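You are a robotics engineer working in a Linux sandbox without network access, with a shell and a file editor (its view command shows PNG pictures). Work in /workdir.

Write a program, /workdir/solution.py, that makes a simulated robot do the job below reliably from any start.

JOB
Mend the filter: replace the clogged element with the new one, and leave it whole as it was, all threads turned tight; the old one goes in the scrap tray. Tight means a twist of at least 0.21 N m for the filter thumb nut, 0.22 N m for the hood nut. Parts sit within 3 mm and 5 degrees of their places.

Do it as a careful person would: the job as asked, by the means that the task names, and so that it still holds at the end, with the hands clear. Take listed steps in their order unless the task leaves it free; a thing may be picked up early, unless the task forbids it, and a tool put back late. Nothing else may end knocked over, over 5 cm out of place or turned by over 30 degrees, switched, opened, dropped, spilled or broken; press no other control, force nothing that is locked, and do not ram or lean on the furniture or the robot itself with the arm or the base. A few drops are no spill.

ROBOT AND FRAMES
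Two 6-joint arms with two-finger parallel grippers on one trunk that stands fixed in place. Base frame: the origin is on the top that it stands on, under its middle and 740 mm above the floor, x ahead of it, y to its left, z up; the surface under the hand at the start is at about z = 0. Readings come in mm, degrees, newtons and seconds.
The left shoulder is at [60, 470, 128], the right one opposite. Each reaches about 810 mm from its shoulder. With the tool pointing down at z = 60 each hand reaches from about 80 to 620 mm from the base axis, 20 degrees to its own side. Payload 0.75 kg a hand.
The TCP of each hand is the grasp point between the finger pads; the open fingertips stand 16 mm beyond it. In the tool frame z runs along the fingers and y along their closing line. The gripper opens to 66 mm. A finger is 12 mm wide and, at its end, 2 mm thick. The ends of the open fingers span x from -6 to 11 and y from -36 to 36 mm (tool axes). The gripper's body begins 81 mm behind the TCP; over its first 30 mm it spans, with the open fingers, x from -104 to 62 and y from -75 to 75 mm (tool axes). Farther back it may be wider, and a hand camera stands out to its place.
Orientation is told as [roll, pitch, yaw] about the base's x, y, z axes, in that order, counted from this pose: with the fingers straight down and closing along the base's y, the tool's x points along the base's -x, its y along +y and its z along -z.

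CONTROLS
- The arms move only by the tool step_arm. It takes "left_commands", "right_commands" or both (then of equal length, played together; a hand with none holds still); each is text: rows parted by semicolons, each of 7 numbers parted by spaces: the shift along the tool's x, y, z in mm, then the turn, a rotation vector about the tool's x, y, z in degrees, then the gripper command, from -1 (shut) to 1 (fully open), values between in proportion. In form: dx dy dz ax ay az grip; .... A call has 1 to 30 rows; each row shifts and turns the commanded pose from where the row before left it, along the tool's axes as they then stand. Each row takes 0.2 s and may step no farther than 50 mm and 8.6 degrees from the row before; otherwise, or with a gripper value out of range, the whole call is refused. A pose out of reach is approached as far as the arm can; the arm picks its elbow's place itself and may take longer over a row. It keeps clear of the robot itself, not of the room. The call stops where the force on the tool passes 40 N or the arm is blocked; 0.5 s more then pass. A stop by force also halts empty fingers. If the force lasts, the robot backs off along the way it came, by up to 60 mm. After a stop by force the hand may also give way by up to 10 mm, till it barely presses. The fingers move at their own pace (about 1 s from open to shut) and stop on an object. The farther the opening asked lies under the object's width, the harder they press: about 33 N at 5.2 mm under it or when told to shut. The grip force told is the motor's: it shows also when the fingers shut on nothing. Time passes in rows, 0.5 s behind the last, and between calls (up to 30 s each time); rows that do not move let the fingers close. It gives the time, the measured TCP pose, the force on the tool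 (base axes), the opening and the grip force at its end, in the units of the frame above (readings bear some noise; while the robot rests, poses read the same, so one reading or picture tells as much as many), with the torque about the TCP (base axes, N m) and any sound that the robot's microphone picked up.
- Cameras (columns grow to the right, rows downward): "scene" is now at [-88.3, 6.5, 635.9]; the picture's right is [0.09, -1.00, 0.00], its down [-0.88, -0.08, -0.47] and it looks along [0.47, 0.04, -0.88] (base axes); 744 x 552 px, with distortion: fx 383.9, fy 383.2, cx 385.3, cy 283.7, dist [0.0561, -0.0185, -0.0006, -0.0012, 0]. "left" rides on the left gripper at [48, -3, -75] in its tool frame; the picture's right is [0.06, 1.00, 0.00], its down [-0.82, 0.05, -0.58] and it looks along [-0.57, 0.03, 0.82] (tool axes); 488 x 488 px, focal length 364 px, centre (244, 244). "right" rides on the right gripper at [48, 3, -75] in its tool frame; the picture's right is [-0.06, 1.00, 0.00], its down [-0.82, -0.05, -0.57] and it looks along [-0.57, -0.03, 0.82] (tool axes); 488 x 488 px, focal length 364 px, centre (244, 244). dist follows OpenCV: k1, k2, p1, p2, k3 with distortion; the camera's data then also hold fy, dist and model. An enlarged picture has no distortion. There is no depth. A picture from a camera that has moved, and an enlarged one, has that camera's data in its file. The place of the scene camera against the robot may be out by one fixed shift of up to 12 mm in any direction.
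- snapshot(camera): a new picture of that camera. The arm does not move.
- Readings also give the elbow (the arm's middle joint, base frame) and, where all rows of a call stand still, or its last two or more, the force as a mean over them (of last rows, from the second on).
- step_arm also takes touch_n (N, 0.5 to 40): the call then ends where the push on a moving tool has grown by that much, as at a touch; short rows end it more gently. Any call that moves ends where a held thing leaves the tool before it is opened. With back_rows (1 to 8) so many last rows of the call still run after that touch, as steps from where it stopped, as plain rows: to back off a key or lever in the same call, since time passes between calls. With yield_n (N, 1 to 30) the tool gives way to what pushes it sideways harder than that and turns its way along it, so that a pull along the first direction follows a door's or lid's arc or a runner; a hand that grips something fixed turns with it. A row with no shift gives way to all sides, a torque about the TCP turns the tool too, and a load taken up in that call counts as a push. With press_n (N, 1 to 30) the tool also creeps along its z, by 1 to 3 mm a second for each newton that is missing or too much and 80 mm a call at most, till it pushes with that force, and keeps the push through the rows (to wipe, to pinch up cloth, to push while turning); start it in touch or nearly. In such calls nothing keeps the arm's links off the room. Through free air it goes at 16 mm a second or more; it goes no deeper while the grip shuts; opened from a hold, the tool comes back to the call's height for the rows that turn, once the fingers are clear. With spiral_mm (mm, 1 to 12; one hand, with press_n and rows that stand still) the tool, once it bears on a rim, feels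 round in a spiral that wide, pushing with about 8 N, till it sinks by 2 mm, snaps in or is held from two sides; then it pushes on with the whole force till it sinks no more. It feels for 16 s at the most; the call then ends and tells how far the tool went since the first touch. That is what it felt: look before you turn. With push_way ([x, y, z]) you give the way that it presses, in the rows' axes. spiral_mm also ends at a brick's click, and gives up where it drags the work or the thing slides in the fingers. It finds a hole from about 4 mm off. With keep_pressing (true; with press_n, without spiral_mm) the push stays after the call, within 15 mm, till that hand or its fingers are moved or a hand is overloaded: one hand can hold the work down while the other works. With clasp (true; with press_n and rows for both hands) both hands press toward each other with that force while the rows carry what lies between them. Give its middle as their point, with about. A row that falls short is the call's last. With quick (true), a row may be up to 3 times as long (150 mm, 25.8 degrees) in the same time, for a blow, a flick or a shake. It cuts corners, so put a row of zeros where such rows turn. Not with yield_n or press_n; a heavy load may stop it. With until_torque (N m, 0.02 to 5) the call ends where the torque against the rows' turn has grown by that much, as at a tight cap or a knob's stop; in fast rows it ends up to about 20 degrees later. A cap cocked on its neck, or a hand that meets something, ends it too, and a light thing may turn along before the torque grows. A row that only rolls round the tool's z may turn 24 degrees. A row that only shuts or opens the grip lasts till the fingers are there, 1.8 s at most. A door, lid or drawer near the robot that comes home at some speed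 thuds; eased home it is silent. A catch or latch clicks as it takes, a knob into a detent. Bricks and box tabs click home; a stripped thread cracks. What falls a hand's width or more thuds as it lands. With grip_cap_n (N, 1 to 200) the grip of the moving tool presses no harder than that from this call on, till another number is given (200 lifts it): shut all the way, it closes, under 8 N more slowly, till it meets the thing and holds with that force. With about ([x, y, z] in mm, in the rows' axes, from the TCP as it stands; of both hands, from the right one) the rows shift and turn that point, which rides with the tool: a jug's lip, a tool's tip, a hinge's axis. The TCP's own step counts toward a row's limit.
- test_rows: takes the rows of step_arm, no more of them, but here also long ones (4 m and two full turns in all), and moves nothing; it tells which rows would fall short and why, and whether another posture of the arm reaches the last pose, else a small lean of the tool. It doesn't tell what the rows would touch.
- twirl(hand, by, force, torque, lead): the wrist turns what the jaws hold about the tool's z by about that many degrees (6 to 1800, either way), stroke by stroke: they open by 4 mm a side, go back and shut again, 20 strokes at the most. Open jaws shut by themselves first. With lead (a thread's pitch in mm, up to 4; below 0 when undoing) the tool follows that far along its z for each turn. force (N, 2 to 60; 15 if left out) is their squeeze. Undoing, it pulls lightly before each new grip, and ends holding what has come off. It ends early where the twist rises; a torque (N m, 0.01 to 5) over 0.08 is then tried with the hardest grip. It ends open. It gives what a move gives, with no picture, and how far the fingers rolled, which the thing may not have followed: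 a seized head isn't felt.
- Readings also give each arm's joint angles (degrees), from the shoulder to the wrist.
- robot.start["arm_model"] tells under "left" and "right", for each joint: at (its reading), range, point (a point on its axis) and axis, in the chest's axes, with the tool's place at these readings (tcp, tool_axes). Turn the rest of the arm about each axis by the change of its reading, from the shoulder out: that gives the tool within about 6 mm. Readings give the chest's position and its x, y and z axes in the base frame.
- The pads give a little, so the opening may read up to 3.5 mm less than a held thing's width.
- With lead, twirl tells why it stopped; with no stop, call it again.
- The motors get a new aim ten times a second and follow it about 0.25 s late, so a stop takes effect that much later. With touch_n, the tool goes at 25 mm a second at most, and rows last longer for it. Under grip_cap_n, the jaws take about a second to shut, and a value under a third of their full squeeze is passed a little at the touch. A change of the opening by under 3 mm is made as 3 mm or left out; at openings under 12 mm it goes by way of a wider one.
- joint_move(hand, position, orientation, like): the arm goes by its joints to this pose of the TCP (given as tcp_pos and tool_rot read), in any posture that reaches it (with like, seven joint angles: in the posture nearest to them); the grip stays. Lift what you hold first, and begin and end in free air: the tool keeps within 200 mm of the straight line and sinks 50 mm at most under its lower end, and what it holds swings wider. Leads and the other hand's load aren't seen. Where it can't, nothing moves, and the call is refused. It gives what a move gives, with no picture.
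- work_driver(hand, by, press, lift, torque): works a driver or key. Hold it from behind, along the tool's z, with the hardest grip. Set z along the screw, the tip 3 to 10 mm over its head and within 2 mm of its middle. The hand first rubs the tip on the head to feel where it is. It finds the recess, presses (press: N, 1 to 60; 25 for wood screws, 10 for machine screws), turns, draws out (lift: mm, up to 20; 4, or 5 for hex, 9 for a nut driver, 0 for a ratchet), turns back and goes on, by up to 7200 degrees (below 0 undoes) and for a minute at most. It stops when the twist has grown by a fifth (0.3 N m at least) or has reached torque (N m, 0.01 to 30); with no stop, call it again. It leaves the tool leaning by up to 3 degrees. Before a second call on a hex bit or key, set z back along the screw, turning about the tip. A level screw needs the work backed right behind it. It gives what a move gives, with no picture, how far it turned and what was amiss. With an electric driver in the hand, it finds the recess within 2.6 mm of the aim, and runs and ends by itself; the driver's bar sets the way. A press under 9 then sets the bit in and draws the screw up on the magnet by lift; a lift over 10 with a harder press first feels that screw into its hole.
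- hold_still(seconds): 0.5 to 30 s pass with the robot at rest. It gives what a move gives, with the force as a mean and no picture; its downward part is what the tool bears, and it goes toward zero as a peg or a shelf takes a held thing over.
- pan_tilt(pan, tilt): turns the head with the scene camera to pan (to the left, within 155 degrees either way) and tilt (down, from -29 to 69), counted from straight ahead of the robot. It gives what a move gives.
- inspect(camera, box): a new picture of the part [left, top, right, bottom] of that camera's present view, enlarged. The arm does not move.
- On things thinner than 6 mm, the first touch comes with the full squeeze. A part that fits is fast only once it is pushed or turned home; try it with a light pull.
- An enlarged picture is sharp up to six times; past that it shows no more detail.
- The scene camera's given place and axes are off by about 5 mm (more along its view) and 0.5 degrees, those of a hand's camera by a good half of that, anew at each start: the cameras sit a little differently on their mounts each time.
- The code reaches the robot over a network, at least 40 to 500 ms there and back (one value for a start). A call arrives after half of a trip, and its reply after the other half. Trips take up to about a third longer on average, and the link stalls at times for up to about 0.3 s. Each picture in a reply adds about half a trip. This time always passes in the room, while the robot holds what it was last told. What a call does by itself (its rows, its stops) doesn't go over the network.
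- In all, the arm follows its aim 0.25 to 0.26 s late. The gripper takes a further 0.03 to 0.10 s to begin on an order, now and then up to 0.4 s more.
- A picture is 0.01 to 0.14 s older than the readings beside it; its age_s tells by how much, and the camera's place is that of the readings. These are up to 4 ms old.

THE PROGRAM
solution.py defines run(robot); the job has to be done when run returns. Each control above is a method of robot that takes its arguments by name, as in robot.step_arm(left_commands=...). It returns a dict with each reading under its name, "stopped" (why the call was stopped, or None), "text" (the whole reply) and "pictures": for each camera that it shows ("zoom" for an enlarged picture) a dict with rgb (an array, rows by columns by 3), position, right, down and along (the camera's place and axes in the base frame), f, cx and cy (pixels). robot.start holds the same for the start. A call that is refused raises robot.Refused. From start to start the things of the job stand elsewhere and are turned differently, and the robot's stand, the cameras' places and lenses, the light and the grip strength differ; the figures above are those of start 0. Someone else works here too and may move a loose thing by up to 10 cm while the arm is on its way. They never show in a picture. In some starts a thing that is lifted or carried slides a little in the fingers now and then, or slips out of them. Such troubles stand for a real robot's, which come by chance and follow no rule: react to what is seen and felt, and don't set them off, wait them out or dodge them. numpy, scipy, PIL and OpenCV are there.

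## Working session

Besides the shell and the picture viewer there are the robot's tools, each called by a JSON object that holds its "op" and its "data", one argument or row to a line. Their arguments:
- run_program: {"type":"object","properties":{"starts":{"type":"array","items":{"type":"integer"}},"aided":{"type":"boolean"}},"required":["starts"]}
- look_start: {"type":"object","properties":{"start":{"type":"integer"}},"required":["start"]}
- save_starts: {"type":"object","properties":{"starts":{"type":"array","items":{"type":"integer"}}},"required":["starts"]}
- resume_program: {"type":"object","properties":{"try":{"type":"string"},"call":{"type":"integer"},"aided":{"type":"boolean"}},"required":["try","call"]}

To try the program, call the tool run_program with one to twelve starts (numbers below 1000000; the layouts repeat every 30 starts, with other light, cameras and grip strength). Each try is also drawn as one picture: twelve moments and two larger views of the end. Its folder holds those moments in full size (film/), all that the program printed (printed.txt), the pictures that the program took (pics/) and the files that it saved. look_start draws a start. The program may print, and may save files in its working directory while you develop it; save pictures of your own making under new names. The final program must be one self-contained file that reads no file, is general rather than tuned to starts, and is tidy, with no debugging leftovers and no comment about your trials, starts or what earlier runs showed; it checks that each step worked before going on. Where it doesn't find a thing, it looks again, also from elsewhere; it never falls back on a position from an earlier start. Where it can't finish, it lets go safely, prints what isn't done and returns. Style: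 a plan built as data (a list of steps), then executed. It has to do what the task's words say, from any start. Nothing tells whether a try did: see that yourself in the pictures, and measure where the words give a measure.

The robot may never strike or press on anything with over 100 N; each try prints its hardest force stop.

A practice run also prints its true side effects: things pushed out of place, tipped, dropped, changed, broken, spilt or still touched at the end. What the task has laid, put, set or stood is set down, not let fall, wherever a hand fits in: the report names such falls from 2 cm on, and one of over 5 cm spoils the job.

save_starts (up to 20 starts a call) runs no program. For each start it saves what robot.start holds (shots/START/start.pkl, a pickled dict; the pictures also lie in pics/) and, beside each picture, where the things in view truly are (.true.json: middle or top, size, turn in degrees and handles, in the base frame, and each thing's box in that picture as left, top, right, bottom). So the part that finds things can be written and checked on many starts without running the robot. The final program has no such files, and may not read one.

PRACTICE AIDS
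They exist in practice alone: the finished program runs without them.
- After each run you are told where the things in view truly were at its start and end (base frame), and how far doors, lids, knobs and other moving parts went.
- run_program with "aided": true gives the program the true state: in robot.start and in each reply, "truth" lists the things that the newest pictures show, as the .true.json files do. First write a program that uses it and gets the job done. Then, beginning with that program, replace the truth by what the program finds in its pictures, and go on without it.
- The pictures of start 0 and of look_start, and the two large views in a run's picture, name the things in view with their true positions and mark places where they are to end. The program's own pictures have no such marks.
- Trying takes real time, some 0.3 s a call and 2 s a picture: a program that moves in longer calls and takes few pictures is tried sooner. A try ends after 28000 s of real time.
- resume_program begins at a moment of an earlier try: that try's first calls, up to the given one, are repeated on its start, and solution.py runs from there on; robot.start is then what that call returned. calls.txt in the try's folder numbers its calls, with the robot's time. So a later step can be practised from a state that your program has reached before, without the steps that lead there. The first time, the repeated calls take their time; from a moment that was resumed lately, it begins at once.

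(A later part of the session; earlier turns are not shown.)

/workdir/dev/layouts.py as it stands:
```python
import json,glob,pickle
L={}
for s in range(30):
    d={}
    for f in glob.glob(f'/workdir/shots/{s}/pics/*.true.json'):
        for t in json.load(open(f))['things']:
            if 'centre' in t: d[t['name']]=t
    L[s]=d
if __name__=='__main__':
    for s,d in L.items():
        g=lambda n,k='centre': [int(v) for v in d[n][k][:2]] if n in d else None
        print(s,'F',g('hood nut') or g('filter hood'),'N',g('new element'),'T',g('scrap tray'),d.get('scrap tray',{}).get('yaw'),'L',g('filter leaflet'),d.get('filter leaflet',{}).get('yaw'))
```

View /workdir/start0/pics/000_scene.png

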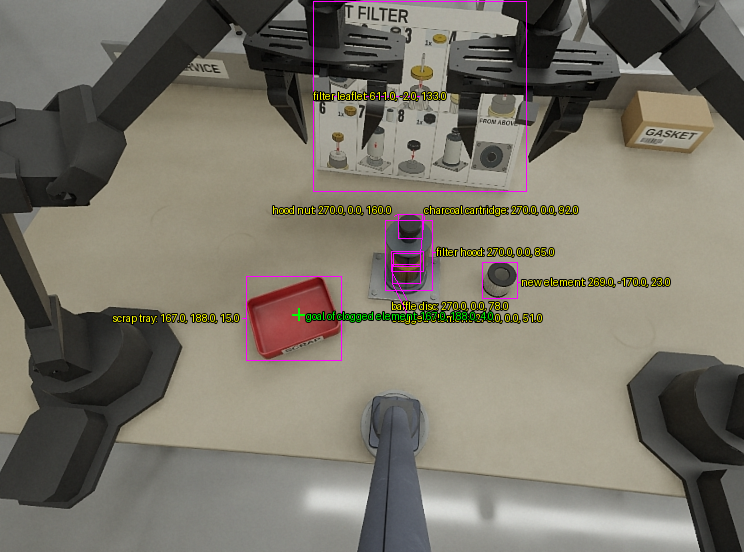

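```bash
cd /workdir && ls runs runs/017_start0 | head -80; ls runs/017_start0/pics | grep png | tr '\n' ' '; cat shots/0/pics/*scene*.true.json | head -120; python3 dev/layouts.py
```

```text
runs:
002_start1
004_start1
005_start0
006_start14
007_start0
007_start13
007_start14
007_start7
008_start0
009_start14
009_start7
010_start0
011_start0
012_start0
013_start0
014_start0
015_start0
016_start0
017_start0

runs/017_start0:
cal.pkl
calls.txt
ck_cartridge.pkl
ck_disc.pkl
ck_element.pkl
ck_thumb.pkl
film
film.png
log.pkl
pics
printed.txt
solution.py
185_zoom.png 195_left.png 203_left.png 217_left.png 226_left.png 238_left.png 253_left.png 267_left.png 274_right.png 275_zoom.png 276_left.png 285_right.png 288_right.png 290_left.png 291_zoom.png 292_zoom.png 296_right.png 302_right.png 303_left.png 306_right.png 307_zoom.png 308_left.png 320_right.png 323_right.png 325_left.png 326_zoom.png 327_zoom.png 334_right.png 345_right.png 346_left.png 350_right.png 351_zoom.png 352_left.png 359_right.png 362_right.png 364_left.png 365_zoom.png 366_zoom.png 373_right.png 385_right.png 386_left.png 390_right.png 391_zoom.png 392_left.png 406_right.png 409_right.png 411_left.png 412_zoom.png 413_zoom.png 419_right.png 431_right.png 432_left.png 437_right.png 438_zoom.png 439_left.png 448_right.png 451_right.png 453_left.png 454_zoom.png 455_zoom.png 458_right.png 461_right.png 465_right.png {"time_s": 0.0, "things": [{"name": "new element", "centre": [269.0, -170.0, 23.0], "size": [50.0, 50.0, 45.0], "yaw": -55.0, "tilt": 0, "foot_top_z": [0.0, 45.0], "box": [482, 262, 517, 298]}, {"name": "baffle disc", "centre": [270.0, 0.0, 78.0], "size": [54.0, 54.0, 9.0], "yaw": -90.0, "tilt": 0, "foot_top_z": [73.0, 82.0], "box": [391, 251, 423, 271]}, {"name": "charcoal cartridge", "centre": [270.0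, 0.0, 92.0], "size": [46.0, 46.0, 20.0], "yaw": -90.0, "tilt": 0, "foot_top_z": [82.0, 102.0], "box": [393, 253, 420, 266]}, {"name": "filter hood", "centre": [270.0, 0.0, 85.0], "size": [75.0, 75.0, 130.0], "yaw": -90.0, "tilt": 0, "foot_top_z": [20.0, 150.0], "box": [385, 220, 432, 290]}, {"name": "hood nut", "centre": [270.0, 0.0, 160.0], "size": [36.0, 36.0, 20.0], "yaw": -90.0, "tilt": 0, "foot_top_z": [150.0, 170.0], "box": [398, 214, 422, 238]}, {"name": "clogged element", "centre": [270.0, 0.0, 51.0], "size": [50.0, 50.0, 45.0], "yaw": -90.0, "tilt": 0, "foot_top_z": [28.0, 73.0], "box": [392, 264, 420, 283]}, {"name": "scrap tray", "top": [167.0, 188.0, 4.0], "size": [134.0, 104.0], "yaw": -63.0}, {"name": "scrap tray", "centre": [167.0, 188.0, 15.0], "size": [140.0, 110.0, 30.0], "yaw": -63.0, "tilt": 0, "foot_top_z": [0.0, 30.0], "box": [246, 276, 341, 360]}, {"name": "filter leaflet", "centre": [611.0, -2.0, 133.0], "size": [420.0, 193.0, 265.0], "yaw": -93.0, "tilt": 0, "foot_top_z": [0.0, 265.0], "box": [313, 1, 526, 191]}]}0 F [270, 0] N [269, -170] T [167, 188] -63.0 L [611, -2] -93.0
1 F [270, -150] N [296, -308] T None None L [516, -135] -108.0
2 F [270, -50] N [376, 14] T [147, 75] -90.0 L [615, -62] -97.0
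3 F [220, 0] N [164, -207] T [227, 161] -92.0 L [441, -137] -102.0
4 F [270, -50] N [357, -164] T [141, 169] -117.0 L [571, -181] -100.0
5 F [270, -50] N [261, -258] T [257, 208] -73.0 L [589, 25] -78.0
6 F [220, 0] N [130, -123] T [291, 161] -80.0 L [565, 94] -74.0
7 F [170, -50] N [123, -226] T None None L [494, 13] -99.0
8 F [270, -50] N [475, -133] T [285, 178] -87.0 L [656, -38] -90.0
9 F [220, 0] N [121, -171] T [240, 219] -88.0 L [476, -93] -84.0
10 F [270, -50] N [296, -173] T [336, 160] -99.0 L None None
11 F [270, -50] N [104, -137] T [329, 183] -59.0 L [542, -157] -88.0
12 F [270, 0] N [127, 39] T [310, 245] -103.0 L [533, 76] -97.0
13 F [270, 50] N [184, 143] T [239, 273] -67.0 L [509, 173] -104.0
14 F [270, -100] N [363, -256] T None None L [568, -169] -84.0
15 F [270, -100] N [327, -244] T None None L [613, -196] -102.0
16 F [170, -100] N [181, -257] T None None L [448, -138] -94.0
17 F [170, -50] N [177, -243] T None None L [492, -143] -106.0
18 F [170, -50] N [184, -177] T [194, 191] -115.0 L [426, -173] -101.0
19 F [220, 0] N [170, -128] T [151, 161] -57.0 L [451, 131] -75.0
20 F [170, 0] N [201, -153] T [75, 251] -90.0 L [516, -24] -88.0
21 F [270, -100] N [148, -297] T None None L [494, -111] -84.0
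22 F [170, 0] N [215, -162] T [66, 225] -110.0 L [461, 3] -78.0
23 F [270, -100] N [189, -320] T None None L [512, -234] -98.0
24 F [270, -100] N [320, -257] T None None L [620, -149] -87.0
25 F [220, -100] N [76, -226] T None None L [580, -188] -96.0
26 F [220, -50] N [110, -205] T [346, 173] -128.0 L [445, -168] -93.0
27 F [270, 50] N [230, -144] T [160, 256] -69.0 L [543, 27] -110.0
28 F [270, 0] N [284, -148] T [209, 165] -72.0 L [526, -22] -104.0
29 F [270, 50] N [177, -83] T [268, 298] -92.0 L [623, 38] -105.0
```

```bash
cd /workdir && cat dev/b3.py; cat dev/b2.py; sed -n 1,200p runs/017_start0/printed.txt | cut -c1-260 | tail -75
```

```text
import sys,pickle,glob; from lib import *
np.set_printoptions(precision=2,suppress=True,linewidth=220)
rows_out=[]
for run,ck in (('011_start0',None),('013_start0',None),('015_start0',None),('017_start0','015_start0/ck_thumb.pkl')):
  L=pickle.load(open(f'../runs/{run}/log.pkl','rb'))
  class Rb: start=pickle.load(open(f'../shots/{run.split("start")[1]}/start.pkl','rb'))
  for side in ('right','left'):
    A=Arm(Rb,side); q0=A.joints; hist=[]
    if ck: A.__dict__.update(pickle.load(open('../runs/'+ck,'rb'))[1][0 if side=='right' else 1][1]); q0=A.joints
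    cmd=A.forward(A.aim)
    for i,(n,k,r) in enumerate(L):
        if n!='step_arm' or side+'_commands' not in k: continue
        rows=np.array([[float(v) for v in x.split()] for x in k[side+'_commands'].split(';')]); aims=[A.inverse(cmd)]
        for x in rows: cmd=cmd@pose(x[:3],turned(x[3:6])); aims.append(A.inverse(cmd))
        A.read(r); q=A.joints; P,ax,T=A.links(q); tq=np.r_[np.cross(ax[:3],P[3]-P[:3])@A.force/1000,ax[3:]@A.torque]
        out=[norm(p[:2]-A.shoulder[:2])/1000 for p in (P[2],P[3],T[:3,3])]
        mom=8.8*out[0]*np.sign(q[1]+ELBOW_CRANK)+8.8*out[1]+2.6*out[2]
        d=aims[-1]-aims[max(len(aims)-5,0)]; mid,half=A.band(q)
        if A.width>60 and abs(A.force[2])<20: rows_out.append(np.r_[tq,np.sign(d)*(np.abs(d)>.15)*((q-q0)*np.sign(d)>0.6),mom,out[1]-out[0],side=='right'])
        st=-(tq-[0,.6,.2,0,0,0])/STIFFNESS; real=A.links(q+mid+st)[0][3]; bel=A.links(aims[-1])[0][3]; u=(bel-A.shoulder)/norm(bel-A.shoulder)
        hist.append((i+1,round(float((real-bel)@u),1),round(aims[-1][2]))); q0=q
    if side=='right': print(run,[h for h in hist[::6]])
D=np.array(rows_out)
for j in range(5):
    m=D[:,6+j]!=0; s=D[m,6+j]; x=D[m,12]-8
    X=np.c_[1+0*s,x,s,s*x]; c=np.linalg.lstsq(X,-D[m,j]/STIFFNESS[j],rcond=None)[0]; print(j,m.sum(),c,(X@c+D[m,j]/STIFFNESS[j]).std().round(2),x.min().round(1),x.max().round(1))
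import sys,pickle; from lib import *
np.set_printoptions(precision=1,suppress=True,linewidth=220,sign=' ',floatmode='fixed',formatter={'float':lambda v:f'{v:5.1f}'})
run=sys.argv[1]; lo,hi=int(sys.argv[2]),int(sys.argv[3]); side=sys.argv[4] if len(sys.argv)>4 else 'right'
L=pickle.load(open(f'../runs/{run}/log.pkl','rb'))
class Rb: start=pickle.load(open(f'../shots/{run.split("start")[1]}/start.pkl','rb'))
A=Arm(Rb,side); cmd=A.forward(A.aim); out=[]
for i,(n,k,r) in enumerate(L):
    if n!='step_arm' or side+'_commands' not in k: continue
    rows=np.array([[float(v) for v in x.split()] for x in k[side+'_commands'].split(';')]); c0=cmd
    for x in rows: cmd=cmd@pose(x[:3],turned(x[3:6]))
    A.read(r); aim=A.inverse(cmd); q=A.joints; mid,half=A.band(q)
    P,ax,_=A.links(q); tq=np.r_[np.cross(ax[:3],P[3]-P[:3])@A.force/1000,ax[3:]@A.torque]
    st=-(tq-[0,.6,.2,0,0,0])/STIFFNESS
    real=A.forward(q+mid+st); H=spin(2,A.heading_to(cmd[:3,3])).T
    if lo<=i+1<=hi: print(f'{i+1:3d} n{len(rows):2d} t{r["clock"]:6.1f} step',H@(cmd-c0)[:3,3],'last',rows[-1,:3],'real-believed',H@(real-cmd)[:3,3],H@turn_of(real[:3,:3]@cmd[:3,:3].T), 'cmd', H@(cmd[:3,3]-[270,0,0]))
[27] shut: p [269.36  -2.61 132.45] z [ -0.23  -0.93 -57.29] q6 159.0 w 26.5 F [-2.4 -4.9  0.8] T [ 0.11 -0.15 -0.03] err [0.59 1.91 2.05] [ 0.93 -0.23 -0.16] 
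[28] turned: p [268.55  -1.71 133.57] z [ -0.07  -0.63 -57.3 ] q6 -160.1 w 26.2 F [ 1.6  5.4 -1.9] T [ 0.42 -0.21 -0.04] err [1.4  1.01 0.93] [ 0.63  0.16 40.52] 
   filter thumb nut [270.0, 0.0, 122.0] yaw 148.0 tilt 0
[30] pulled True: p [268.45  -1.71 133.77] z [ -0.07  -0.63 -57.3 ] q6 -160.1 w 26.5 F [ -5.1 -11.8 -25.6] T [ 0.44 -0.25  0.02] err [1.5  1.01 0.73] [ 0.63  0.16 40.53] 
[34] at: p [270.14  -1.12 135.01] z [  0.13   0.16 -57.3 ] q6 159.5 w 48.3 F [-3.6 -6.3 -5.8] T [ 0.19 -0.16 -0.03] err [-0.19  0.42  0.49] [-0.17  0.13  0.4 ] 
[35] shut: p [269.73  -0.62 135.2 ] z [  0.04   0.27 -57.3 ] q6 159.5 w 26.9 F [ 4.6 12.6  3.3] T [-0.36  0.09 -0.01] err [ 0.22 -0.08  0.3 ] [-0.27  0.04  0.4 ] 
[36] turned: p [269.63  -0.63 136.41] z [  0.13   0.59 -57.3 ] q6 -159.9 w 26.9 F [-3.5 -7.  -3.3] T [ 0.5  -0.06 -0.05] err [ 0.32 -0.07 -0.91] [-0.61 -0.09 41.01] 
   filter thumb nut [270.0, 0.0, 123.0] yaw 107.0 tilt 0
[38] pulled True: p [269.53  -0.63 136.7 ] z [  0.06   0.52 -57.3 ] q6 -159.8 w 26.9 F [ -5.2 -12.4 -22.5] T [ 0.43 -0.34  0.04] err [ 0.42 -0.07 -1.2 ] [-0.52 -0.13 41.11] 
[45] at: p [270.04  -0.91 135.89] z [  0.01  -0.35 -57.3 ] q6 158.9 w 47.8 F [ -9.9 -21.1  -6.2] T [ 0.25 -0.04  0.02] err [-0.09  0.21  0.61] [ 0.35  0.01 -0.27] 
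[46] shut: p [269.53  -0.41 136.48] z [ -0.08  -0.15 -57.3 ] q6 158.8 w 26.5 F [ -7.4 -14.5  -0.7] T [ 0.28 -0.19  0.02] err [ 0.42 -0.29  0.02] [ 0.15 -0.08 -0.37] 
[47] turned: p [269.93  -0.31 137.61] z [  0.14  -0.01 -57.3 ] q6 -160.5 w 26.2 F [-0.9 -2.5 -2.7] T [ 0.31 -0.25 -0.08] err [ 0.02 -0.39 -1.11] [-0.04  0.13 40.24] 
   filter thumb nut [270.0, 0.0, 124.0] yaw 65.0 tilt 0
[50] pulled True: p [269.34  -0.81 139.78] z [ -0.07  -0.23 -57.3 ] q6 -160.7 w 26.2 F [ -8.6 -16.6 -28.8] T [ 0.53 -0.19  0.06] err [ 0.61  0.12 -3.28] [ 0.25  0.01 40.06] 
[59] at: p [269.37  -3.12 133.56] z [ -0.12  -0.62 -57.3 ] q6 159.5 w 48.3 F [-3.9 -6.5 -5.9] T [ 0.36 -0.23  0.  ] err [0.58 2.42 3.94] [ 0.62 -0.12  0.32] 
[60] shut: p [269.36  -2.92 135.07] z [ -0.11  -0.52 -57.3 ] q6 159.5 w 26.7 F [ 1.6  2.5 -0.5] T [-0.16 -0.04 -0.02] err [0.59 2.23 2.43] [ 0.52 -0.11  0.33] 
[61] turned: p [268.85  -1.72 136.08] z [ -0.08  -0.2  -57.3 ] q6 -160.0 w 26.5 F [ 1.6  7.4 -0.4] T [ 0.35 -0.32 -0.06] err [1.1  1.02 1.42] [ 0.22 -0.   40.73] 
   filter thumb nut [270.0, 0.0, 125.0] yaw 25.0 tilt 0
[63] pulled True: p [268.05  -2.13 136.66] z [ -0.15  -0.27 -57.3 ] q6 -159.9 w 26.5 F [ -6.4 -12.6 -23.9] T [ 0.43 -0.23 -0.01] err [1.9  1.43 0.84] [ 0.31 -0.05 40.83] 
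[72] at: p [269.65  -1.62 138.78] z [ -0.08  -0.15 -57.3 ] q6 158.9 w 48.3 F [ -8.  -18.1  -4.4] T [ 0.15 -0.15  0.04] err [ 0.3   0.93 -0.28] [ 0.15 -0.08 -0.26] 
[73] shut: p [269.54  -1.42 138.68] z [ -0.08  -0.15 -57.3 ] q6 158.9 w 26.9 F [ -4.9 -13.6  -0.3] T [ 0.3  -0.12  0.06] err [ 0.41  0.72 -0.18] [ 0.15 -0.08 -0.26] 
[74] turned: p [268.94  -1.03 139.79] z [ -0.01   0.15 -57.3 ] q6 -160.1 w 26.9 F [ 2.   4.7 -1. ] T [ 0.24 -0.01 -0.06] err [ 1.01  0.33 -1.29] [-0.14 -0.06 40.64] 
   filter thumb nut [270.0, 0.0, 126.0] yaw -14.0 tilt 0
[79] pulled False: p [268.93  -1.23 151.29] z [ -0.01   0.15 -57.3 ] q6 -160.0 w 26.9 F [ 0.6  1.2 -2.1] T [ 0.1  -0.13 -0.01] err [  1.02   0.53 -12.79] [-0.14 -0.06 40.82] 
[80] lifted: p [268.85  -0.99 189.02] z [  0.11   0.17 -57.3 ] q6 -159.7 w 26.9 F [-10.2 -21.7 -10.3] T [ 0.31 -0.23 -0.01] err [0.66 0.45 1.48] [-0.02  0.12  0.26] 
filter thumb nut [269.0, -1.0, 171.0] yaw -15.0 tilt 0
[87] over spot: p [ 190.05 -229.45   28.17] z [ -0.36  -0.37 -57.3 ] q6 -1.4 w 26.9 F [1.5 0.3 6.4] T [-0.37  0.15  0.09] err [ 0.28  0.07 -7.67] [ 0.37 -0.36 -0.16] 
True
[90] pressed: p [ 190.45 -228.74   18.64] z [ -0.08   0.27 -57.3 ] q6 -1.6 w 26.9 F [-0.7 -2.8 27. ] T [-0.45  0.26  0.03] err [-0.12 -0.65  1.86] [-0.27 -0.08 -0.23] 
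[91] opened: p [ 190.45 -228.25   18.73] z [ -0.16   0.31 -57.3 ] q6 -1.8 w 66.0 F [-2.9 -2.  -2. ] T [ 0.1  -0.13  0.01] err [-0.12 -1.13  1.77] [-0.31 -0.16 -0.33] 
filter thumb nut [190.0, -229.0, 7.0] yaw -178.0 tilt 0
========== clamp disc
CHECKPOINT disc call 250
[106] at: p [270.7    2.02 121.19] z [ -0.11  -0.06 -57.3 ] q6 -0.7 w 66.0 F [ -8.3 -16.3  -1.4] T [-0.41  0.12 -0.03] err [ 0.11 -0.19 -0.19] [ 0.06 -0.11  0.16] 
[107] shut: p [270.88   4.02 120.91] z [ -0.09   0.47 -57.3 ] q6 -0.7 w 38.6 F [-5.5 -8.3  0. ] T [-0.13  0.02 -0.02] err [-0.06 -2.19  0.09] [-0.47 -0.09  0.15] 
[110] lifted: p [269.93   0.   187.75] z [ -0.5    0.32 -57.3 ] q6 -0.6 w 38.6 F [-11.4 -24.3 -10.4] T [ 0.32 -0.24 -0.02] err [0.93 1.7  1.26] [ 0.09 -0.35  0.26] 
clamp disc [268.0, -5.0, 171.0] yaw -91.0 tilt 1
[120] over spot: p [ 271.28 -289.17   26.6 ] z [ -0.49  -0.49 -57.3 ] q6 -1.2 w 38.6 F [2.2 3.1 2.1] T [ 0.29 -0.25 -0.04] err [ 0.23  0.47 -7.6 ] [ 0.49 -0.49 -0.32] 
True
[123] pressed: p [ 272.52 -287.96   17.89] z [  0.3    0.26 -57.3 ] q6 -1.6 w 38.6 F [ 0.2  0.7 24.5] T [-0.36  0.45  0.17] err [-1.01 -0.73  1.11] [-0.26  0.3  -0.69] 
[124] opened: p [ 272.31 -287.71   17.97] z [  0.18   0.54 -57.3 ] q6 -2.2 w 65.5 F [ 4.1  4.2 -2.7] T [-0.14  0.14  0.02] err [-0.79 -0.99  1.03] [-0.53  0.18 -0.79] 
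clamp disc [269.0, -290.0, 5.0] yaw -115.0 tilt 0
========== charcoal cartridge
CHECKPOINT cartridge call 283
[147] at: p [271.66   4.45 108.04] z [  0.13   0.5  -57.3 ] q6 -0.4 w 65.5 F [ -5.1 -14.5  -2. ] T [0.12 0.06 0.  ] err [-0.84 -2.63 -3.54] [-0.5   0.13  0.47] 
[148] shut: p [272.15   4.67 107.97] z [  0.35   0.51 -57.3 ] q6 -0.3 w 44.6 F [-3.6 -9.9  0.6] T [-0.01 -0.04  0.02] err [-1.34 -2.84 -3.47] [-0.51  0.35  0.46] 
[152] lifted: p [272.22   0.33 192.2 ] z [  0.61   0.4  -57.3 ] q6 0.0 w 44.6 F [-4.5 -9.  -3.4] T [-0.3   0.28 -0.05] err [-1.47  1.34  0.32] [0.11 0.32 0.47] 
charcoal cartridge [270.0, -5.0, 170.0] yaw -92.0 tilt 3
[158] over spot: p [ 372.05 -249.32   30.12] z [ -0.43  -0.06 -57.3 ] q6 -1.0 w 44.6 F [2.7 1.6 6.3] T [-0.26  0.31  0.07] err [-0.42  0.48 -7.62] [ 0.06 -0.43  0.14] 
True
[160] pressed: p [ 373.2  -248.62   25.68] z [  0.1    0.22 -57.3 ] q6 -0.9 w 44.4 F [ 4.3  1.9 22.4] T [-0.42  0.54  0.13] err [-1.57 -0.23 -3.18] [-0.22  0.1   0.1 ] 
[161] opened: p [ 373.67 -248.23   25.78] z [  0.15   0.49 -57.3 ] q6 -1.2 w 65.5 F [ 4.8  4.4 -0.1] T [-0.25  0.29  0.05] err [-2.04 -0.62 -3.28] [-0.49  0.15  0.1 ] 
charcoal cartridge [369.0, -251.0, 10.0] yaw -122.0 tilt 0
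========== baffle disc
CHECKPOINT disc call 320
[185] at: p [269.41  -2.46  87.17] z [ -0.2   -0.44 -57.3 ] q6 -0.3 w 65.5 F [-1.5 -3.7 -8. ] T [ 0.35 -0.13  0.  ] err [1.41 4.28 4.33] [ 0.44 -0.2   0.56] 
[186] shut: p [269.5   -1.56  89.58] z [ -0.16  -0.35 -57.3 ] q6 -0.4 w 52.2 F [ 1.9  3.2 -0.7] T [0.15 0.01 0.02] err [1.32 3.38 1.92] [ 0.35 -0.16  0.47] 
[190] lifted: p [271.2    2.64 187.04] z [  0.12   0.29 -57.3 ] q6 -0.0 w 52.2 F [ -8.3 -16.5  -5.9] T [-0.33  0.2  -0.01] err [-0.33 -0.72  1.44] [-0.66  0.27  0.28] 
baffle disc [270.0, 1.0, 167.0] yaw -91.0 tilt 1
[202] over spot: p [ 392.14 -138.89   25.88] z [ -0.53  -0.32 -57.3 ] q6 -1.1 w 52.2 F [-6.1 -6.7  1.4] T [-0.33  0.23  0.03] err [-0.72  0.3  -7.38] [ 0.32 -0.53 -0.06] 
True
[205] pressed: p [ 392.28 -138.9    17.03] z [ -0.12  -0.01 -57.3 ] q6 -0.9 w 52.2 F [ 7.2  5.8 15.8] T [-0.49  0.22 -0.02] err [-0.86  0.32  1.47] [ 0.01 -0.12  0.08] 
[206] opened: p [ 393.89 -140.78   17.27] z [  0.16  -0.15 -57.3 ] q6 -0.7 w 66.0 F [ 4.3  4.8 -1. ] T [-0.12  0.    0.05] err [-2.48  2.19  1.23] [0.15 0.16 0.27] 
baffle disc [393.0, -138.0, 5.0] yaw -112.0 tilt 0
========== clogged element
CHECKPOINT element call 365
[229] at: p [268.66   0.39  82.98] z [  4.31   9.42 -56.36] q6 -0.5 w 66.0 F [-7.7 -2.5 38.6] T [ 0.66 -0.94 -0.11] err [ 0.97 -1.2  -3.38] [-0.35  0.24  0.12] 
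[230] shut: p [268.75   0.51  82.91] z [  4.5    9.44 -56.34] q6 -0.5 w 48.5 F [-11.6  -8.3  32. ] T [ 0.41 -0.95 -0.07] err [ 0.89 -1.32 -3.31] [-0.36  0.46 -0.06] 
[235] lifted: p [271.38  -3.41 219.84] z [  4.52   9.1  -56.39] q6 -0.6 w 48.5 F [ -8.1 -18.   -8.5] T [-0.02 -0.04 -0.03] err [-1.86  2.49  1.75] [ 0.28 -0.01  0.54] 
clogged element [271.0, -5.0, 183.0] yaw -92.0 tilt 3
[242] over spot: p [ 109.67 -241.28   58.67] z [  2.21   9.61 -56.44] q6 -1.1 w 48.5 F [-0.8  1.7  7. ] T [-0.45  0.07  0.01] err [ 0.14  0.41 -7.07] [0.11 0.08 0.12] 
True
[245] pressed: p [ 110.03 -237.67   53.64] z [  2.23  10.71 -56.25] q6 -1.4 w 48.3 F [-1.5 -3.  27.3] T [-0.47  0.03  0.12] err [-0.22 -3.21 -2.05] [-1.01  0.09  0.12] 
[246] opened: p [ 108.92 -237.3    53.52] z [  1.98  10.87 -56.22] q6 -1.5 w 66.0 F [ 0.9  3.  -5.7] T [ 0.34 -0.14  0.02] err [ 0.89 -3.58 -1.93] [-1.17 -0.17  0.17] 
clogged element [109.0, -237.0, 23.0] yaw -80.0 tilt 0
```

```bash
cd /workdir/dev && python3 b2.py 015_start0 20 151 | cut -c1-175 | head -110
```

```text
 21 n25 t  54.5 step [321.8 222.1 -10.0] last [ -0.4   1.4   0.2] real-believed [  0.7   1.4  -2.4] [  0.2   0.1   0.1] cmd [-100.0  11.6 243.8]
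 22 n 1 t  55.6 step [ -3.3  -1.1   5.3] last [  3.2  -1.1  -5.3] real-believed [  0.3   0.7  -0.9] [  0.2   0.3   0.2] cmd [-103.3  10.3 249.0]
 24 n17 t  60.6 step [ 45.6 -62.1 -23.2] last [  0.2  -0.4   0.1] real-believed [ -0.5   0.7   0.4] [  0.1  -0.3  -0.1] cmd [-58.0 -67.5 225.8]
 25 n 1 t  61.7 step [ -2.8   1.0   6.4] last [  0.7   3.0  -6.3] real-believed [  0.8  -1.3   0.8] [  0.2  -0.4  -0.3] cmd [-60.9 -66.4 232.2]
 27 n25 t  68.3 step [ 28.4 123.8  -6.0] last [  0.3   0.2   0.0] real-believed [  0.6  -0.6   4.0] [  0.2  -0.2  -0.2] cmd [-48.5  76.7 226.3]
 28 n 1 t  69.4 step [ -1.7  -1.2   6.9] last [  0.3  -2.0  -6.9] real-believed [  0.8  -3.4   0.8] [  0.2   0.1  -0.5] cmd [-50.4  75.4 233.1]
 30 n23 t  75.5 step [-84.1 -62.4 -51.5] last [  0.5  -0.2   0.1] real-believed [ -0.5  -0.9  -3.2] [  0.5   0.6  -0.8] cmd [-144.3   5.5 181.7]
 31 n 1 t  76.6 step [  1.7   1.1  -4.0] last [  0.2   1.1   4.4] real-believed [ -0.1  -0.1   1.3] [  0.5   0.2  -0.8] cmd [-142.5   7.0 177.6]
 33 n29 t  84.0 step [141.6  -7.3  33.9] last [ -0.1  -0.0   0.1] real-believed [ -1.7  -2.7   4.1] [  0.1  -0.6  -0.4] cmd [ -1.0  -3.1 211.5]
 34 n 1 t  85.1 step [ -2.6   0.7   8.7] last [  2.6   1.0  -8.7] real-believed [ -0.3  -2.5   3.1] [ -0.1  -0.5  -0.6] cmd [ -3.7  -2.4 220.2]
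 36 n30 t  92.6 step [  1.7   0.7  -7.7] last [  0.0  -0.0  -0.0] real-believed [ -1.0  -0.7   1.4] [ -0.3   0.0  -0.3] cmd [ -2.0  -1.7 212.6]
 37 n 3 t  94.1 step [  0.0   0.0   0.0] last [  0.0  -0.0  -0.0] real-believed [ -0.9  -1.2  -0.3] [  0.0  -0.2  -0.2] cmd [ -2.0  -1.7 212.6]
 38 n13 t  97.6 step [ -2.4   0.2 -22.4] last [  0.0  -0.0   1.2] real-believed [ -0.0  -5.1   2.1] [  0.1   0.1  -0.4] cmd [ -4.4  -1.5 190.2]
 39 n 1 t  98.8 step [ -0.3   1.7   0.1] last [  0.3  -1.7  -0.0] real-believed [  0.2  -2.4  -1.6] [  0.3   0.5  -0.2] cmd [ -4.6   0.2 190.3]
 40 n 1 t  99.9 step [  3.2   0.8   6.1] last [  3.6   0.3  -6.0] real-believed [ -0.9  -4.5   1.4] [ -0.1   0.1  -0.6] cmd [ -1.4   1.0 196.4]
 41 n 1 t 101.0 step [ -4.2  -2.8  -9.1] last [ -5.5   1.2   8.7] real-believed [ -0.2  -6.5   0.0] [  0.2   0.1  -0.6] cmd [ -5.6  -1.8 187.3]
 42 n 1 t 102.1 step [  4.0   3.0 -13.4] last [  4.3  -1.1  13.5] real-believed [ -1.6  -2.7   3.8] [  0.1  -0.5  -0.6] cmd [ -1.6   1.2 174.0]
 43 n 1 t 103.2 step [  1.7  -0.0  -0.8] last [  1.6   0.7   0.8] real-believed [ -0.7  -4.3   1.8] [  0.2  -0.0  -0.4] cmd [  0.1   1.2 173.2]
 44 n 1 t 104.3 step [ -3.7  -3.5  -5.3] last [ -4.8   2.2   5.2] real-believed [ -0.5  -2.2   4.5] [  0.2  -0.4   0.4] cmd [ -3.6  -2.4 167.8]
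 45 n 1 t 105.3 step [ -0.1   4.2  20.4] last [  1.0  -4.7 -20.2] real-believed [ -0.2  -2.1   0.1] [ -0.0   0.4  -0.2] cmd [ -3.8   1.8 188.2]
 46 n 1 t 106.5 step [ -0.5   0.0   3.2] last [ -0.4  -0.3  -3.2] real-believed [  0.3  -0.3  -0.2] [  0.2   0.3   0.1] cmd [ -4.3   1.9 191.4]
 47 n 6 t 109.1 step [  2.0  -1.6  -8.1] last [  0.0   0.0   0.0] real-believed [ -0.2   0.2  -0.3] [  0.4  -0.1  -0.4] cmd [ -2.3   0.2 183.3]
 48 n21 t 114.2 step [  0.0   0.0   0.0] last [  0.0   0.0   0.0] real-believed [  1.9  -5.3   5.8] [ -0.1  -0.9  -0.9] cmd [ -2.3   0.2 183.3]
 50 n 7 t 117.1 step [  2.2  -1.2   1.2] last [ -0.0  -0.0  -1.0] real-believed [ -0.0  -4.5   2.0] [ -0.6  -0.3  -0.5] cmd [ -0.0  -1.0 184.5]
 52 n20 t 122.7 step [ -1.6   0.1  -1.7] last [  0.0   0.0   0.0] real-believed [  0.1  -2.6   2.1] [  0.1  -0.2   0.6] cmd [ -1.6  -0.9 182.8]
 53 n 5 t 124.6 step [ -4.4  -0.4   9.9] last [ -0.2  -0.1  -0.7] real-believed [ -0.1  -2.3   1.8] [  0.1  -0.1   0.0] cmd [ -6.0  -1.3 192.7]
 54 n 1 t 125.7 step [  2.1   2.5  -0.7] last [  2.7  -1.6   0.9] real-believed [ -0.1   0.4   0.7] [  0.1   0.0  -0.2] cmd [ -3.9   1.2 191.9]
 55 n 6 t 128.1 step [  1.9  -2.2  -7.9] last [  0.0   0.0   0.0] real-believed [ -0.7  -1.9   2.0] [  0.9  -0.2  -0.4] cmd [ -2.0  -1.1 184.0]
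 56 n21 t 133.2 step [  0.0   0.0   0.0] last [  0.0   0.0   0.0] real-believed [ -0.9  -5.4  -3.3] [ -0.1   0.7  -0.8] cmd [ -2.0  -1.1 184.0]
 58 n 7 t 136.1 step [  1.5   0.6   2.4] last [ -0.0  -0.0  -1.0] real-believed [ -0.6  -4.0  -1.6] [ -0.0   0.3  -0.4] cmd [ -0.5  -0.5 186.5]
 60 n20 t 142.1 step [ -1.4   0.0  -1.8] last [  0.0   0.0   0.0] real-believed [ -0.8  -5.4   0.9] [ -0.1  -0.1   0.2] cmd [ -1.9  -0.4 184.7]
 61 n 1 t 143.2 step [ -2.0   0.3   6.5] last [ -1.6  -1.2  -6.4] real-believed [ -0.5  -0.5  -1.5] [ -0.1   0.4  -0.0] cmd [ -3.9  -0.1 191.2]
 62 n 1 t 144.3 step [  0.8   2.0   7.7] last [  1.8  -1.7  -7.6] real-believed [ -0.1  -1.1   2.9] [ -0.1  -0.3   0.1] cmd [ -3.1   1.9 198.9]
 63 n 1 t 145.4 step [ -2.9   0.4  -5.6] last [ -2.8  -1.2   5.5] real-believed [ -0.0  -2.3   4.8] [  0.0  -0.6   0.0] cmd [ -5.9   2.3 193.3]
 64 n 1 t 146.5 step [  1.5  -0.2  -1.1] last [  1.3   0.8   1.1] real-believed [  0.0  -2.0   3.8] [  0.2  -0.1  -0.4] cmd [ -4.4   2.0 192.2]
 65 n 1 t 147.6 step [  0.1  -0.2  -1.2] last [  0.0   0.2   1.2] real-believed [  0.1  -3.8   1.6] [  0.2   0.2  -0.4] cmd [ -4.3   1.9 191.1]
 66 n 1 t 148.7 step [  0.1  -0.2  -1.5] last [  0.0   0.3   1.5] real-believed [ -0.3   0.9   0.3] [  0.3   0.3   0.1] cmd [ -4.2   1.7 189.6]
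 67 n 6 t 151.2 step [  1.7  -1.1  -7.1] last [  0.0   0.0   0.0] real-believed [ -0.5  -6.5  -2.4] [ -0.7   0.2  -0.5] cmd [ -2.5   0.6 182.5]
 68 n21 t 156.3 step [  0.0   0.0   0.0] last [  0.0   0.0   0.0] real-believed [ -0.4  -4.2  -3.8] [  0.6   0.4  -1.0] cmd [ -2.5   0.6 182.5]
 70 n 7 t 159.1 step [  1.5  -0.2   1.7] last [ -0.0  -0.0  -1.0] real-believed [ -0.6  -4.2  -4.3] [ -0.5   0.7  -0.3] cmd [ -1.0   0.3 184.2]
 72 n20 t 164.9 step [ -1.2   0.1  -2.4] last [  0.0   0.0   0.0] real-believed [ -0.6  -1.9   3.3] [ -0.1  -0.3  -0.0] cmd [ -2.2   0.4 181.7]
 73 n 5 t 166.8 step [ -1.9   0.8   8.1] last [ -0.0   0.1  -0.7] real-believed [ -0.7   2.9   1.0] [  0.1   0.2   0.2] cmd [ -4.1   1.2 189.9]
 74 n 1 t 167.9 step [  0.4  -0.6   9.0] last [  0.6   0.5  -9.0] real-believed [  0.1  -2.3   4.5] [  0.0  -0.5  -0.4] cmd [ -3.6   0.6 198.9]
 75 n 6 t 170.2 step [  1.1  -0.8 -14.7] last [  0.0   0.0   0.0] real-believed [ -0.2  -1.7  -6.3] [ -0.1   1.0  -0.2] cmd [ -2.5  -0.1 184.2]
 76 n21 t 175.3 step [  0.0   0.0   0.0] last [  0.0   0.0   0.0] real-believed [  0.5  -3.7   0.5] [ -0.1  -0.1  -0.9] cmd [ -2.5  -0.1 184.2]
 78 n 7 t 178.1 step [  1.4   0.2   4.6] last [ -0.0  -0.0  -1.0] real-believed [ -0.2  -1.0   0.0] [ -0.2  -0.0  -0.5] cmd [ -1.1   0.1 188.8]
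 80 n20 t 183.8 step [ -1.3   0.0  -2.0] last [  0.0   0.0   0.0] real-believed [ -0.5  -0.2   3.2] [  0.2  -0.4   0.8] cmd [ -2.4   0.1 186.8]
 81 n 1 t 184.8 step [ -1.9  -0.8   5.1] last [ -2.0  -0.0  -5.1] real-believed [ -0.5  -4.2   0.9] [  0.0   0.1  -0.3] cmd [ -4.3  -0.7 191.9]
 82 n 1 t 185.9 step [  0.6   0.0   8.9] last [  0.9  -0.0  -8.9] real-believed [ -0.8  -2.2   6.0] [  0.3  -0.9  -0.2] cmd [ -3.7  -0.7 200.8]
 83 n 6 t 188.2 step [  0.9   0.8 -16.5] last [  0.0   0.0   0.0] real-believed [ -1.4  -3.1  -6.2] [ -0.1   0.4  -0.4] cmd [ -2.8   0.1 184.3]
 84 n21 t 193.3 step [  0.0   0.0   0.0] last [  0.0   0.0   0.0] real-believed [  0.8  -2.0   3.7] [  0.1  -0.7  -0.9] cmd [ -2.8   0.1 184.3]
 86 n 7 t 196.2 step [  2.0  -0.1   2.4] last [ -0.0  -0.0  -1.0] real-believed [ -0.8  -4.8  -0.7] [ -0.6   0.3  -0.4] cmd [ -0.7  -0.1 186.7]
 88 n20 t 201.8 step [ -1.1   0.0  -2.2] last [  0.0   0.0   0.0] real-believed [ -1.3  -3.7   3.3] [ -0.0  -0.6   0.2] cmd [ -1.8  -0.0 184.6]
 89 n 1 t 202.9 step [ -1.7  -0.2   5.8] last [ -1.6  -0.6  -5.8] real-believed [ -0.6  -1.1  -1.6] [  0.3   0.4  -0.1] cmd [ -3.5  -0.2 190.3]
 90 n 1 t 204.0 step [ -2.8   1.1   5.2] last [ -2.1  -2.1  -5.2] real-believed [ -0.7  -3.6   3.5] [  0.2  -0.1  -0.2] cmd [ -6.3   0.9 195.6]
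 91 n 1 t 205.1 step [  2.2   0.5  -0.2] last [  2.2   0.3   0.3] real-believed [ -0.6  -3.5   2.4] [  0.2  -0.3  -0.5] cmd [ -4.0   1.4 195.3]
 92 n 6 t 207.4 step [  1.8  -1.7  -8.0] last [  0.0   0.0   0.0] real-believed [ -1.4  -3.6  -3.8] [  0.1   0.9  -0.2] cmd [ -2.2  -0.4 187.3]
 93 n21 t 212.5 step [  0.0   0.0   0.0] last [  0.0   0.0   0.0] real-believed [ -2.3  -5.5  -9.3] [ -1.0   1.4  -0.7] cmd [ -2.2  -0.4 187.3]
 95 n 7 t 215.3 step [  0.8   0.5   3.9] last [ -0.0  -0.0  -1.0] real-believed [ -0.7  -5.3   2.6] [  0.1  -0.4  -0.4] cmd [ -1.4   0.1 191.2]
 97 n20 t 221.1 step [ -1.3   0.0  -1.6] last [  0.0   0.0   0.0] real-believed [ -1.0  -4.3   1.3] [  0.1  -0.0  -0.2] cmd [ -2.7   0.1 189.5]
 98 n 1 t 222.2 step [ -1.0  -0.9   5.3] last [ -1.2   0.4  -5.4] real-believed [ -1.1  -1.8   0.2] [  0.4   0.3  -0.4] cmd [ -3.7  -0.8 194.9]
 99 n 1 t 223.4 step [  1.0  -0.0   6.6] last [  1.2   0.3  -6.6] real-believed [ -1.7  -4.4   3.0] [ -0.1  -0.1  -0.7] cmd [ -2.7  -0.8 201.5]
100 n 1 t 224.5 step [ -0.2   2.2  -6.4] last [  0.3  -2.0   6.4] real-believed [ -1.4  -2.4   2.2] [  0.1  -0.5  -0.5] cmd [ -2.9   1.3 195.1]
101 n 6 t 227.0 step [  1.7  -1.8  -8.0] last [  0.0   0.0   0.0] real-believed [ -1.1  -2.3  -6.2] [ -0.1   1.0   0.0] cmd [ -1.2  -0.5 187.2]
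102 n21 t 232.1 step [  0.0   0.0   0.0] last [  0.0   0.0   0.0] real-believed [ -0.9  -0.3   0.8] [  0.4  -0.1  -0.5] cmd [ -1.2  -0.5 187.2]
104 n 7 t 234.9 step [  1.6   0.3   6.6] last [ -0.0  -0.0  -1.0] real-believed [ -1.4  -4.6   5.0] [ -0.0  -0.1  -0.7] cmd [  0.4  -0.3 193.8]
106 n 1 t 236.6 step [ -1.4  -0.4  11.2] last [ -1.2   0.6 -11.2] real-believed [ -1.7  -2.5   3.5] [  0.1  -0.3  -0.3] cmd [ -1.0  -0.7 205.0]
110 n30 t 245.3 step [-139.1  87.4  11.2] last [  4.1   5.7   1.5] real-believed [ -1.6  -1.2  -0.9] [  0.2   0.3  -0.1] cmd [-140.2  86.9 216.2]
111 n 9 t 248.0 step [-39.7  14.9 -11.7] last [  0.4   0.1   0.1] real-believed [ -1.8  -0.2  -1.3] [  0.3   0.4   0.2] cmd [-176.3 107.3 204.5]
112 n21 t 253.1 step [  1.1  -1.1 -178.7] last [ -0.0  -0.0   1.3] real-believed [ -2.7  -0.7  -1.8] [  0.3   0.6  -0.5] cmd [-175.6 105.6  25.8]
113 n 2 t 254.4 step [  0.1   0.2  -5.9] last [  0.1  -0.1   3.0] real-believed [ -2.2   1.2   0.3] [  0.4   0.3  -0.1] cmd [-175.4 105.9  19.9]
114 n 2 t 255.7 step [ -0.2  -0.1  -4.5] last [  0.0  -0.1   2.2] real-believed [ -8.4   0.4  -6.9] [  0.3   2.1  -0.2] cmd [-175.6 105.7  15.4]
115 n 2 t 257.1 step [ -0.1  -0.1  -3.4] last [  0.0  -0.1   1.7] real-believed [-15.0  -0.8 -14.7] [  0.3   3.9  -0.4] cmd [-175.7 105.5  12.0]
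116 n 6 t 259.5 step [  5.3  -0.3  12.9] last [  0.0   0.0   0.0] real-believed [  0.0  -3.4   1.7] [  0.1  -0.3  -0.2] cmd [-170.5 105.1  24.9]
118 n11 t 263.2 step [  0.3   0.1  57.3] last [  0.1   0.0  -1.2] real-believed [  0.0  -0.3   2.0] [  0.1  -0.2  -0.1] cmd [-170.2 105.2  82.2]
119 n 1 t 264.3 step [ -2.6   0.2  -7.3] last [  2.8  -0.0   7.3] real-believed [ -2.1  -1.4  -1.7] [  0.2   0.2  -0.6] cmd [-172.7 105.5  74.9]
121 n15 t 268.8 step [ -3.5   0.7 139.2] last [  0.0   0.0  -1.5] real-believed [ -1.7  -1.2   3.3] [  0.4  -0.6  -0.4] cmd [-176.0 106.6 214.1]
125 n15 t 274.4 step [193.9 -68.6  -8.2] last [ -1.1  -0.7   0.4] real-believed [ -1.9  -4.1  -1.5] [  0.4   0.4  -0.5] cmd [ -0.5  -1.2 205.9]
126 n 1 t 275.5 step [ -4.3   0.7   6.2] last [  1.9   0.9  -7.3] real-believed [ -1.7  -2.0   1.5] [ -0.1  -0.1  -0.2] cmd [ -4.9  -0.5 212.1]
128 n13 t 279.6 step [  1.7   0.3 -58.9] last [  0.4  -0.0   1.2] real-believed [ -2.7  -2.8  -2.7] [  0.0   0.3  -0.3] cmd [ -3.2  -0.2 153.1]
129 n 6 t 282.2 step [  0.6   0.0  12.2] last [  0.0   0.0   0.0] real-believed [ -2.7  -3.5  -0.0] [  0.4   0.0  -0.6] cmd [ -2.6  -0.2 165.3]
132 n30 t 290.3 step [ -1.4   0.9 127.2] last [ -1.5   0.1  -4.4] real-believed [ -4.2  -5.1   4.4] [  0.2  -0.3  -0.6] cmd [ -3.9   0.7 292.5]
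133 n 5 t 292.2 step [ -0.6  -0.1  18.2] last [ -0.4   0.0  -1.3] real-believed [ -3.8  -2.1   1.8] [  0.1  -0.1   0.0] cmd [ -4.6   0.6 310.7]
134 n 1 t 293.2 step [ -4.1  -0.2   6.8] last [  1.4   0.0  -7.9] real-believed [ -2.7  -5.0   0.1] [  0.1   0.3  -0.5] cmd [ -8.7   0.4 317.5]
138 n27 t 301.3 step [ 52.2 -430.5   0.3] last [  0.6  -1.0  -0.0] real-believed [ -0.0  -4.9  -2.5] [ -0.1   0.8  -0.4] cmd [ 47.3 -437.7 317.8]
139 n21 t 306.4 step [  3.5   0.6 -177.4] last [  0.5  -0.0   1.2] real-believed [ -2.6  -3.8  -3.5] [ -0.0   0.7  -0.4] cmd [ 49.9 -437.2 140.5]
140 n 2 t 307.7 step [  0.1  -0.3  -6.0] last [  1.1  -0.1   2.8] real-believed [ -2.4  -3.6  -2.1] [  0.1   0.6  -0.7] cmd [ 50.5 -437.5 134.5]
141 n 2 t 308.9 step [ -0.2   0.0  -5.9] last [  1.1  -0.1   2.7] real-believed [ -4.9  -5.3  -9.9] [ -0.0   1.7  -0.7] cmd [ 50.2 -437.5 128.6]
142 n 2 t 310.2 step [ -0.1   0.0  -2.0] last [  0.4  -0.0   0.9] real-believed [ -5.9  -3.1 -11.5] [ -0.2   2.1  -0.1] cmd [ 50.1 -437.5 126.6]
143 n 6 t 312.9 step [  4.8  -0.6  14.7] last [  0.0   0.0   0.0] real-believed [ -2.8  -4.6  -2.6] [  0.4   0.3  -0.8] cmd [ 55.8 -438.0 141.3]
145 n11 t 316.6 step [ -3.6   1.3  58.9] last [ -0.3   0.1  -1.2] real-believed [ -0.2  -3.7   0.4] [ -0.1  -0.2   0.4] cmd [ 50.4 -436.9 200.2]
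146 n 1 t 317.7 step [  0.2  -2.0  -7.4] last [  2.5  -2.2   7.0] real-believed [ -0.3  -4.7  -1.2] [  0.2   0.3  -0.5] cmd [ 53.3 -438.6 192.7]
148 n 7 t 320.5 step [ -1.8   2.2  21.6] last [ -0.1   0.3  -0.9] real-believed [ -1.0  -4.9   0.2] [ -0.3   0.0   0.2] cmd [ 48.6 -436.8 214.3]
```

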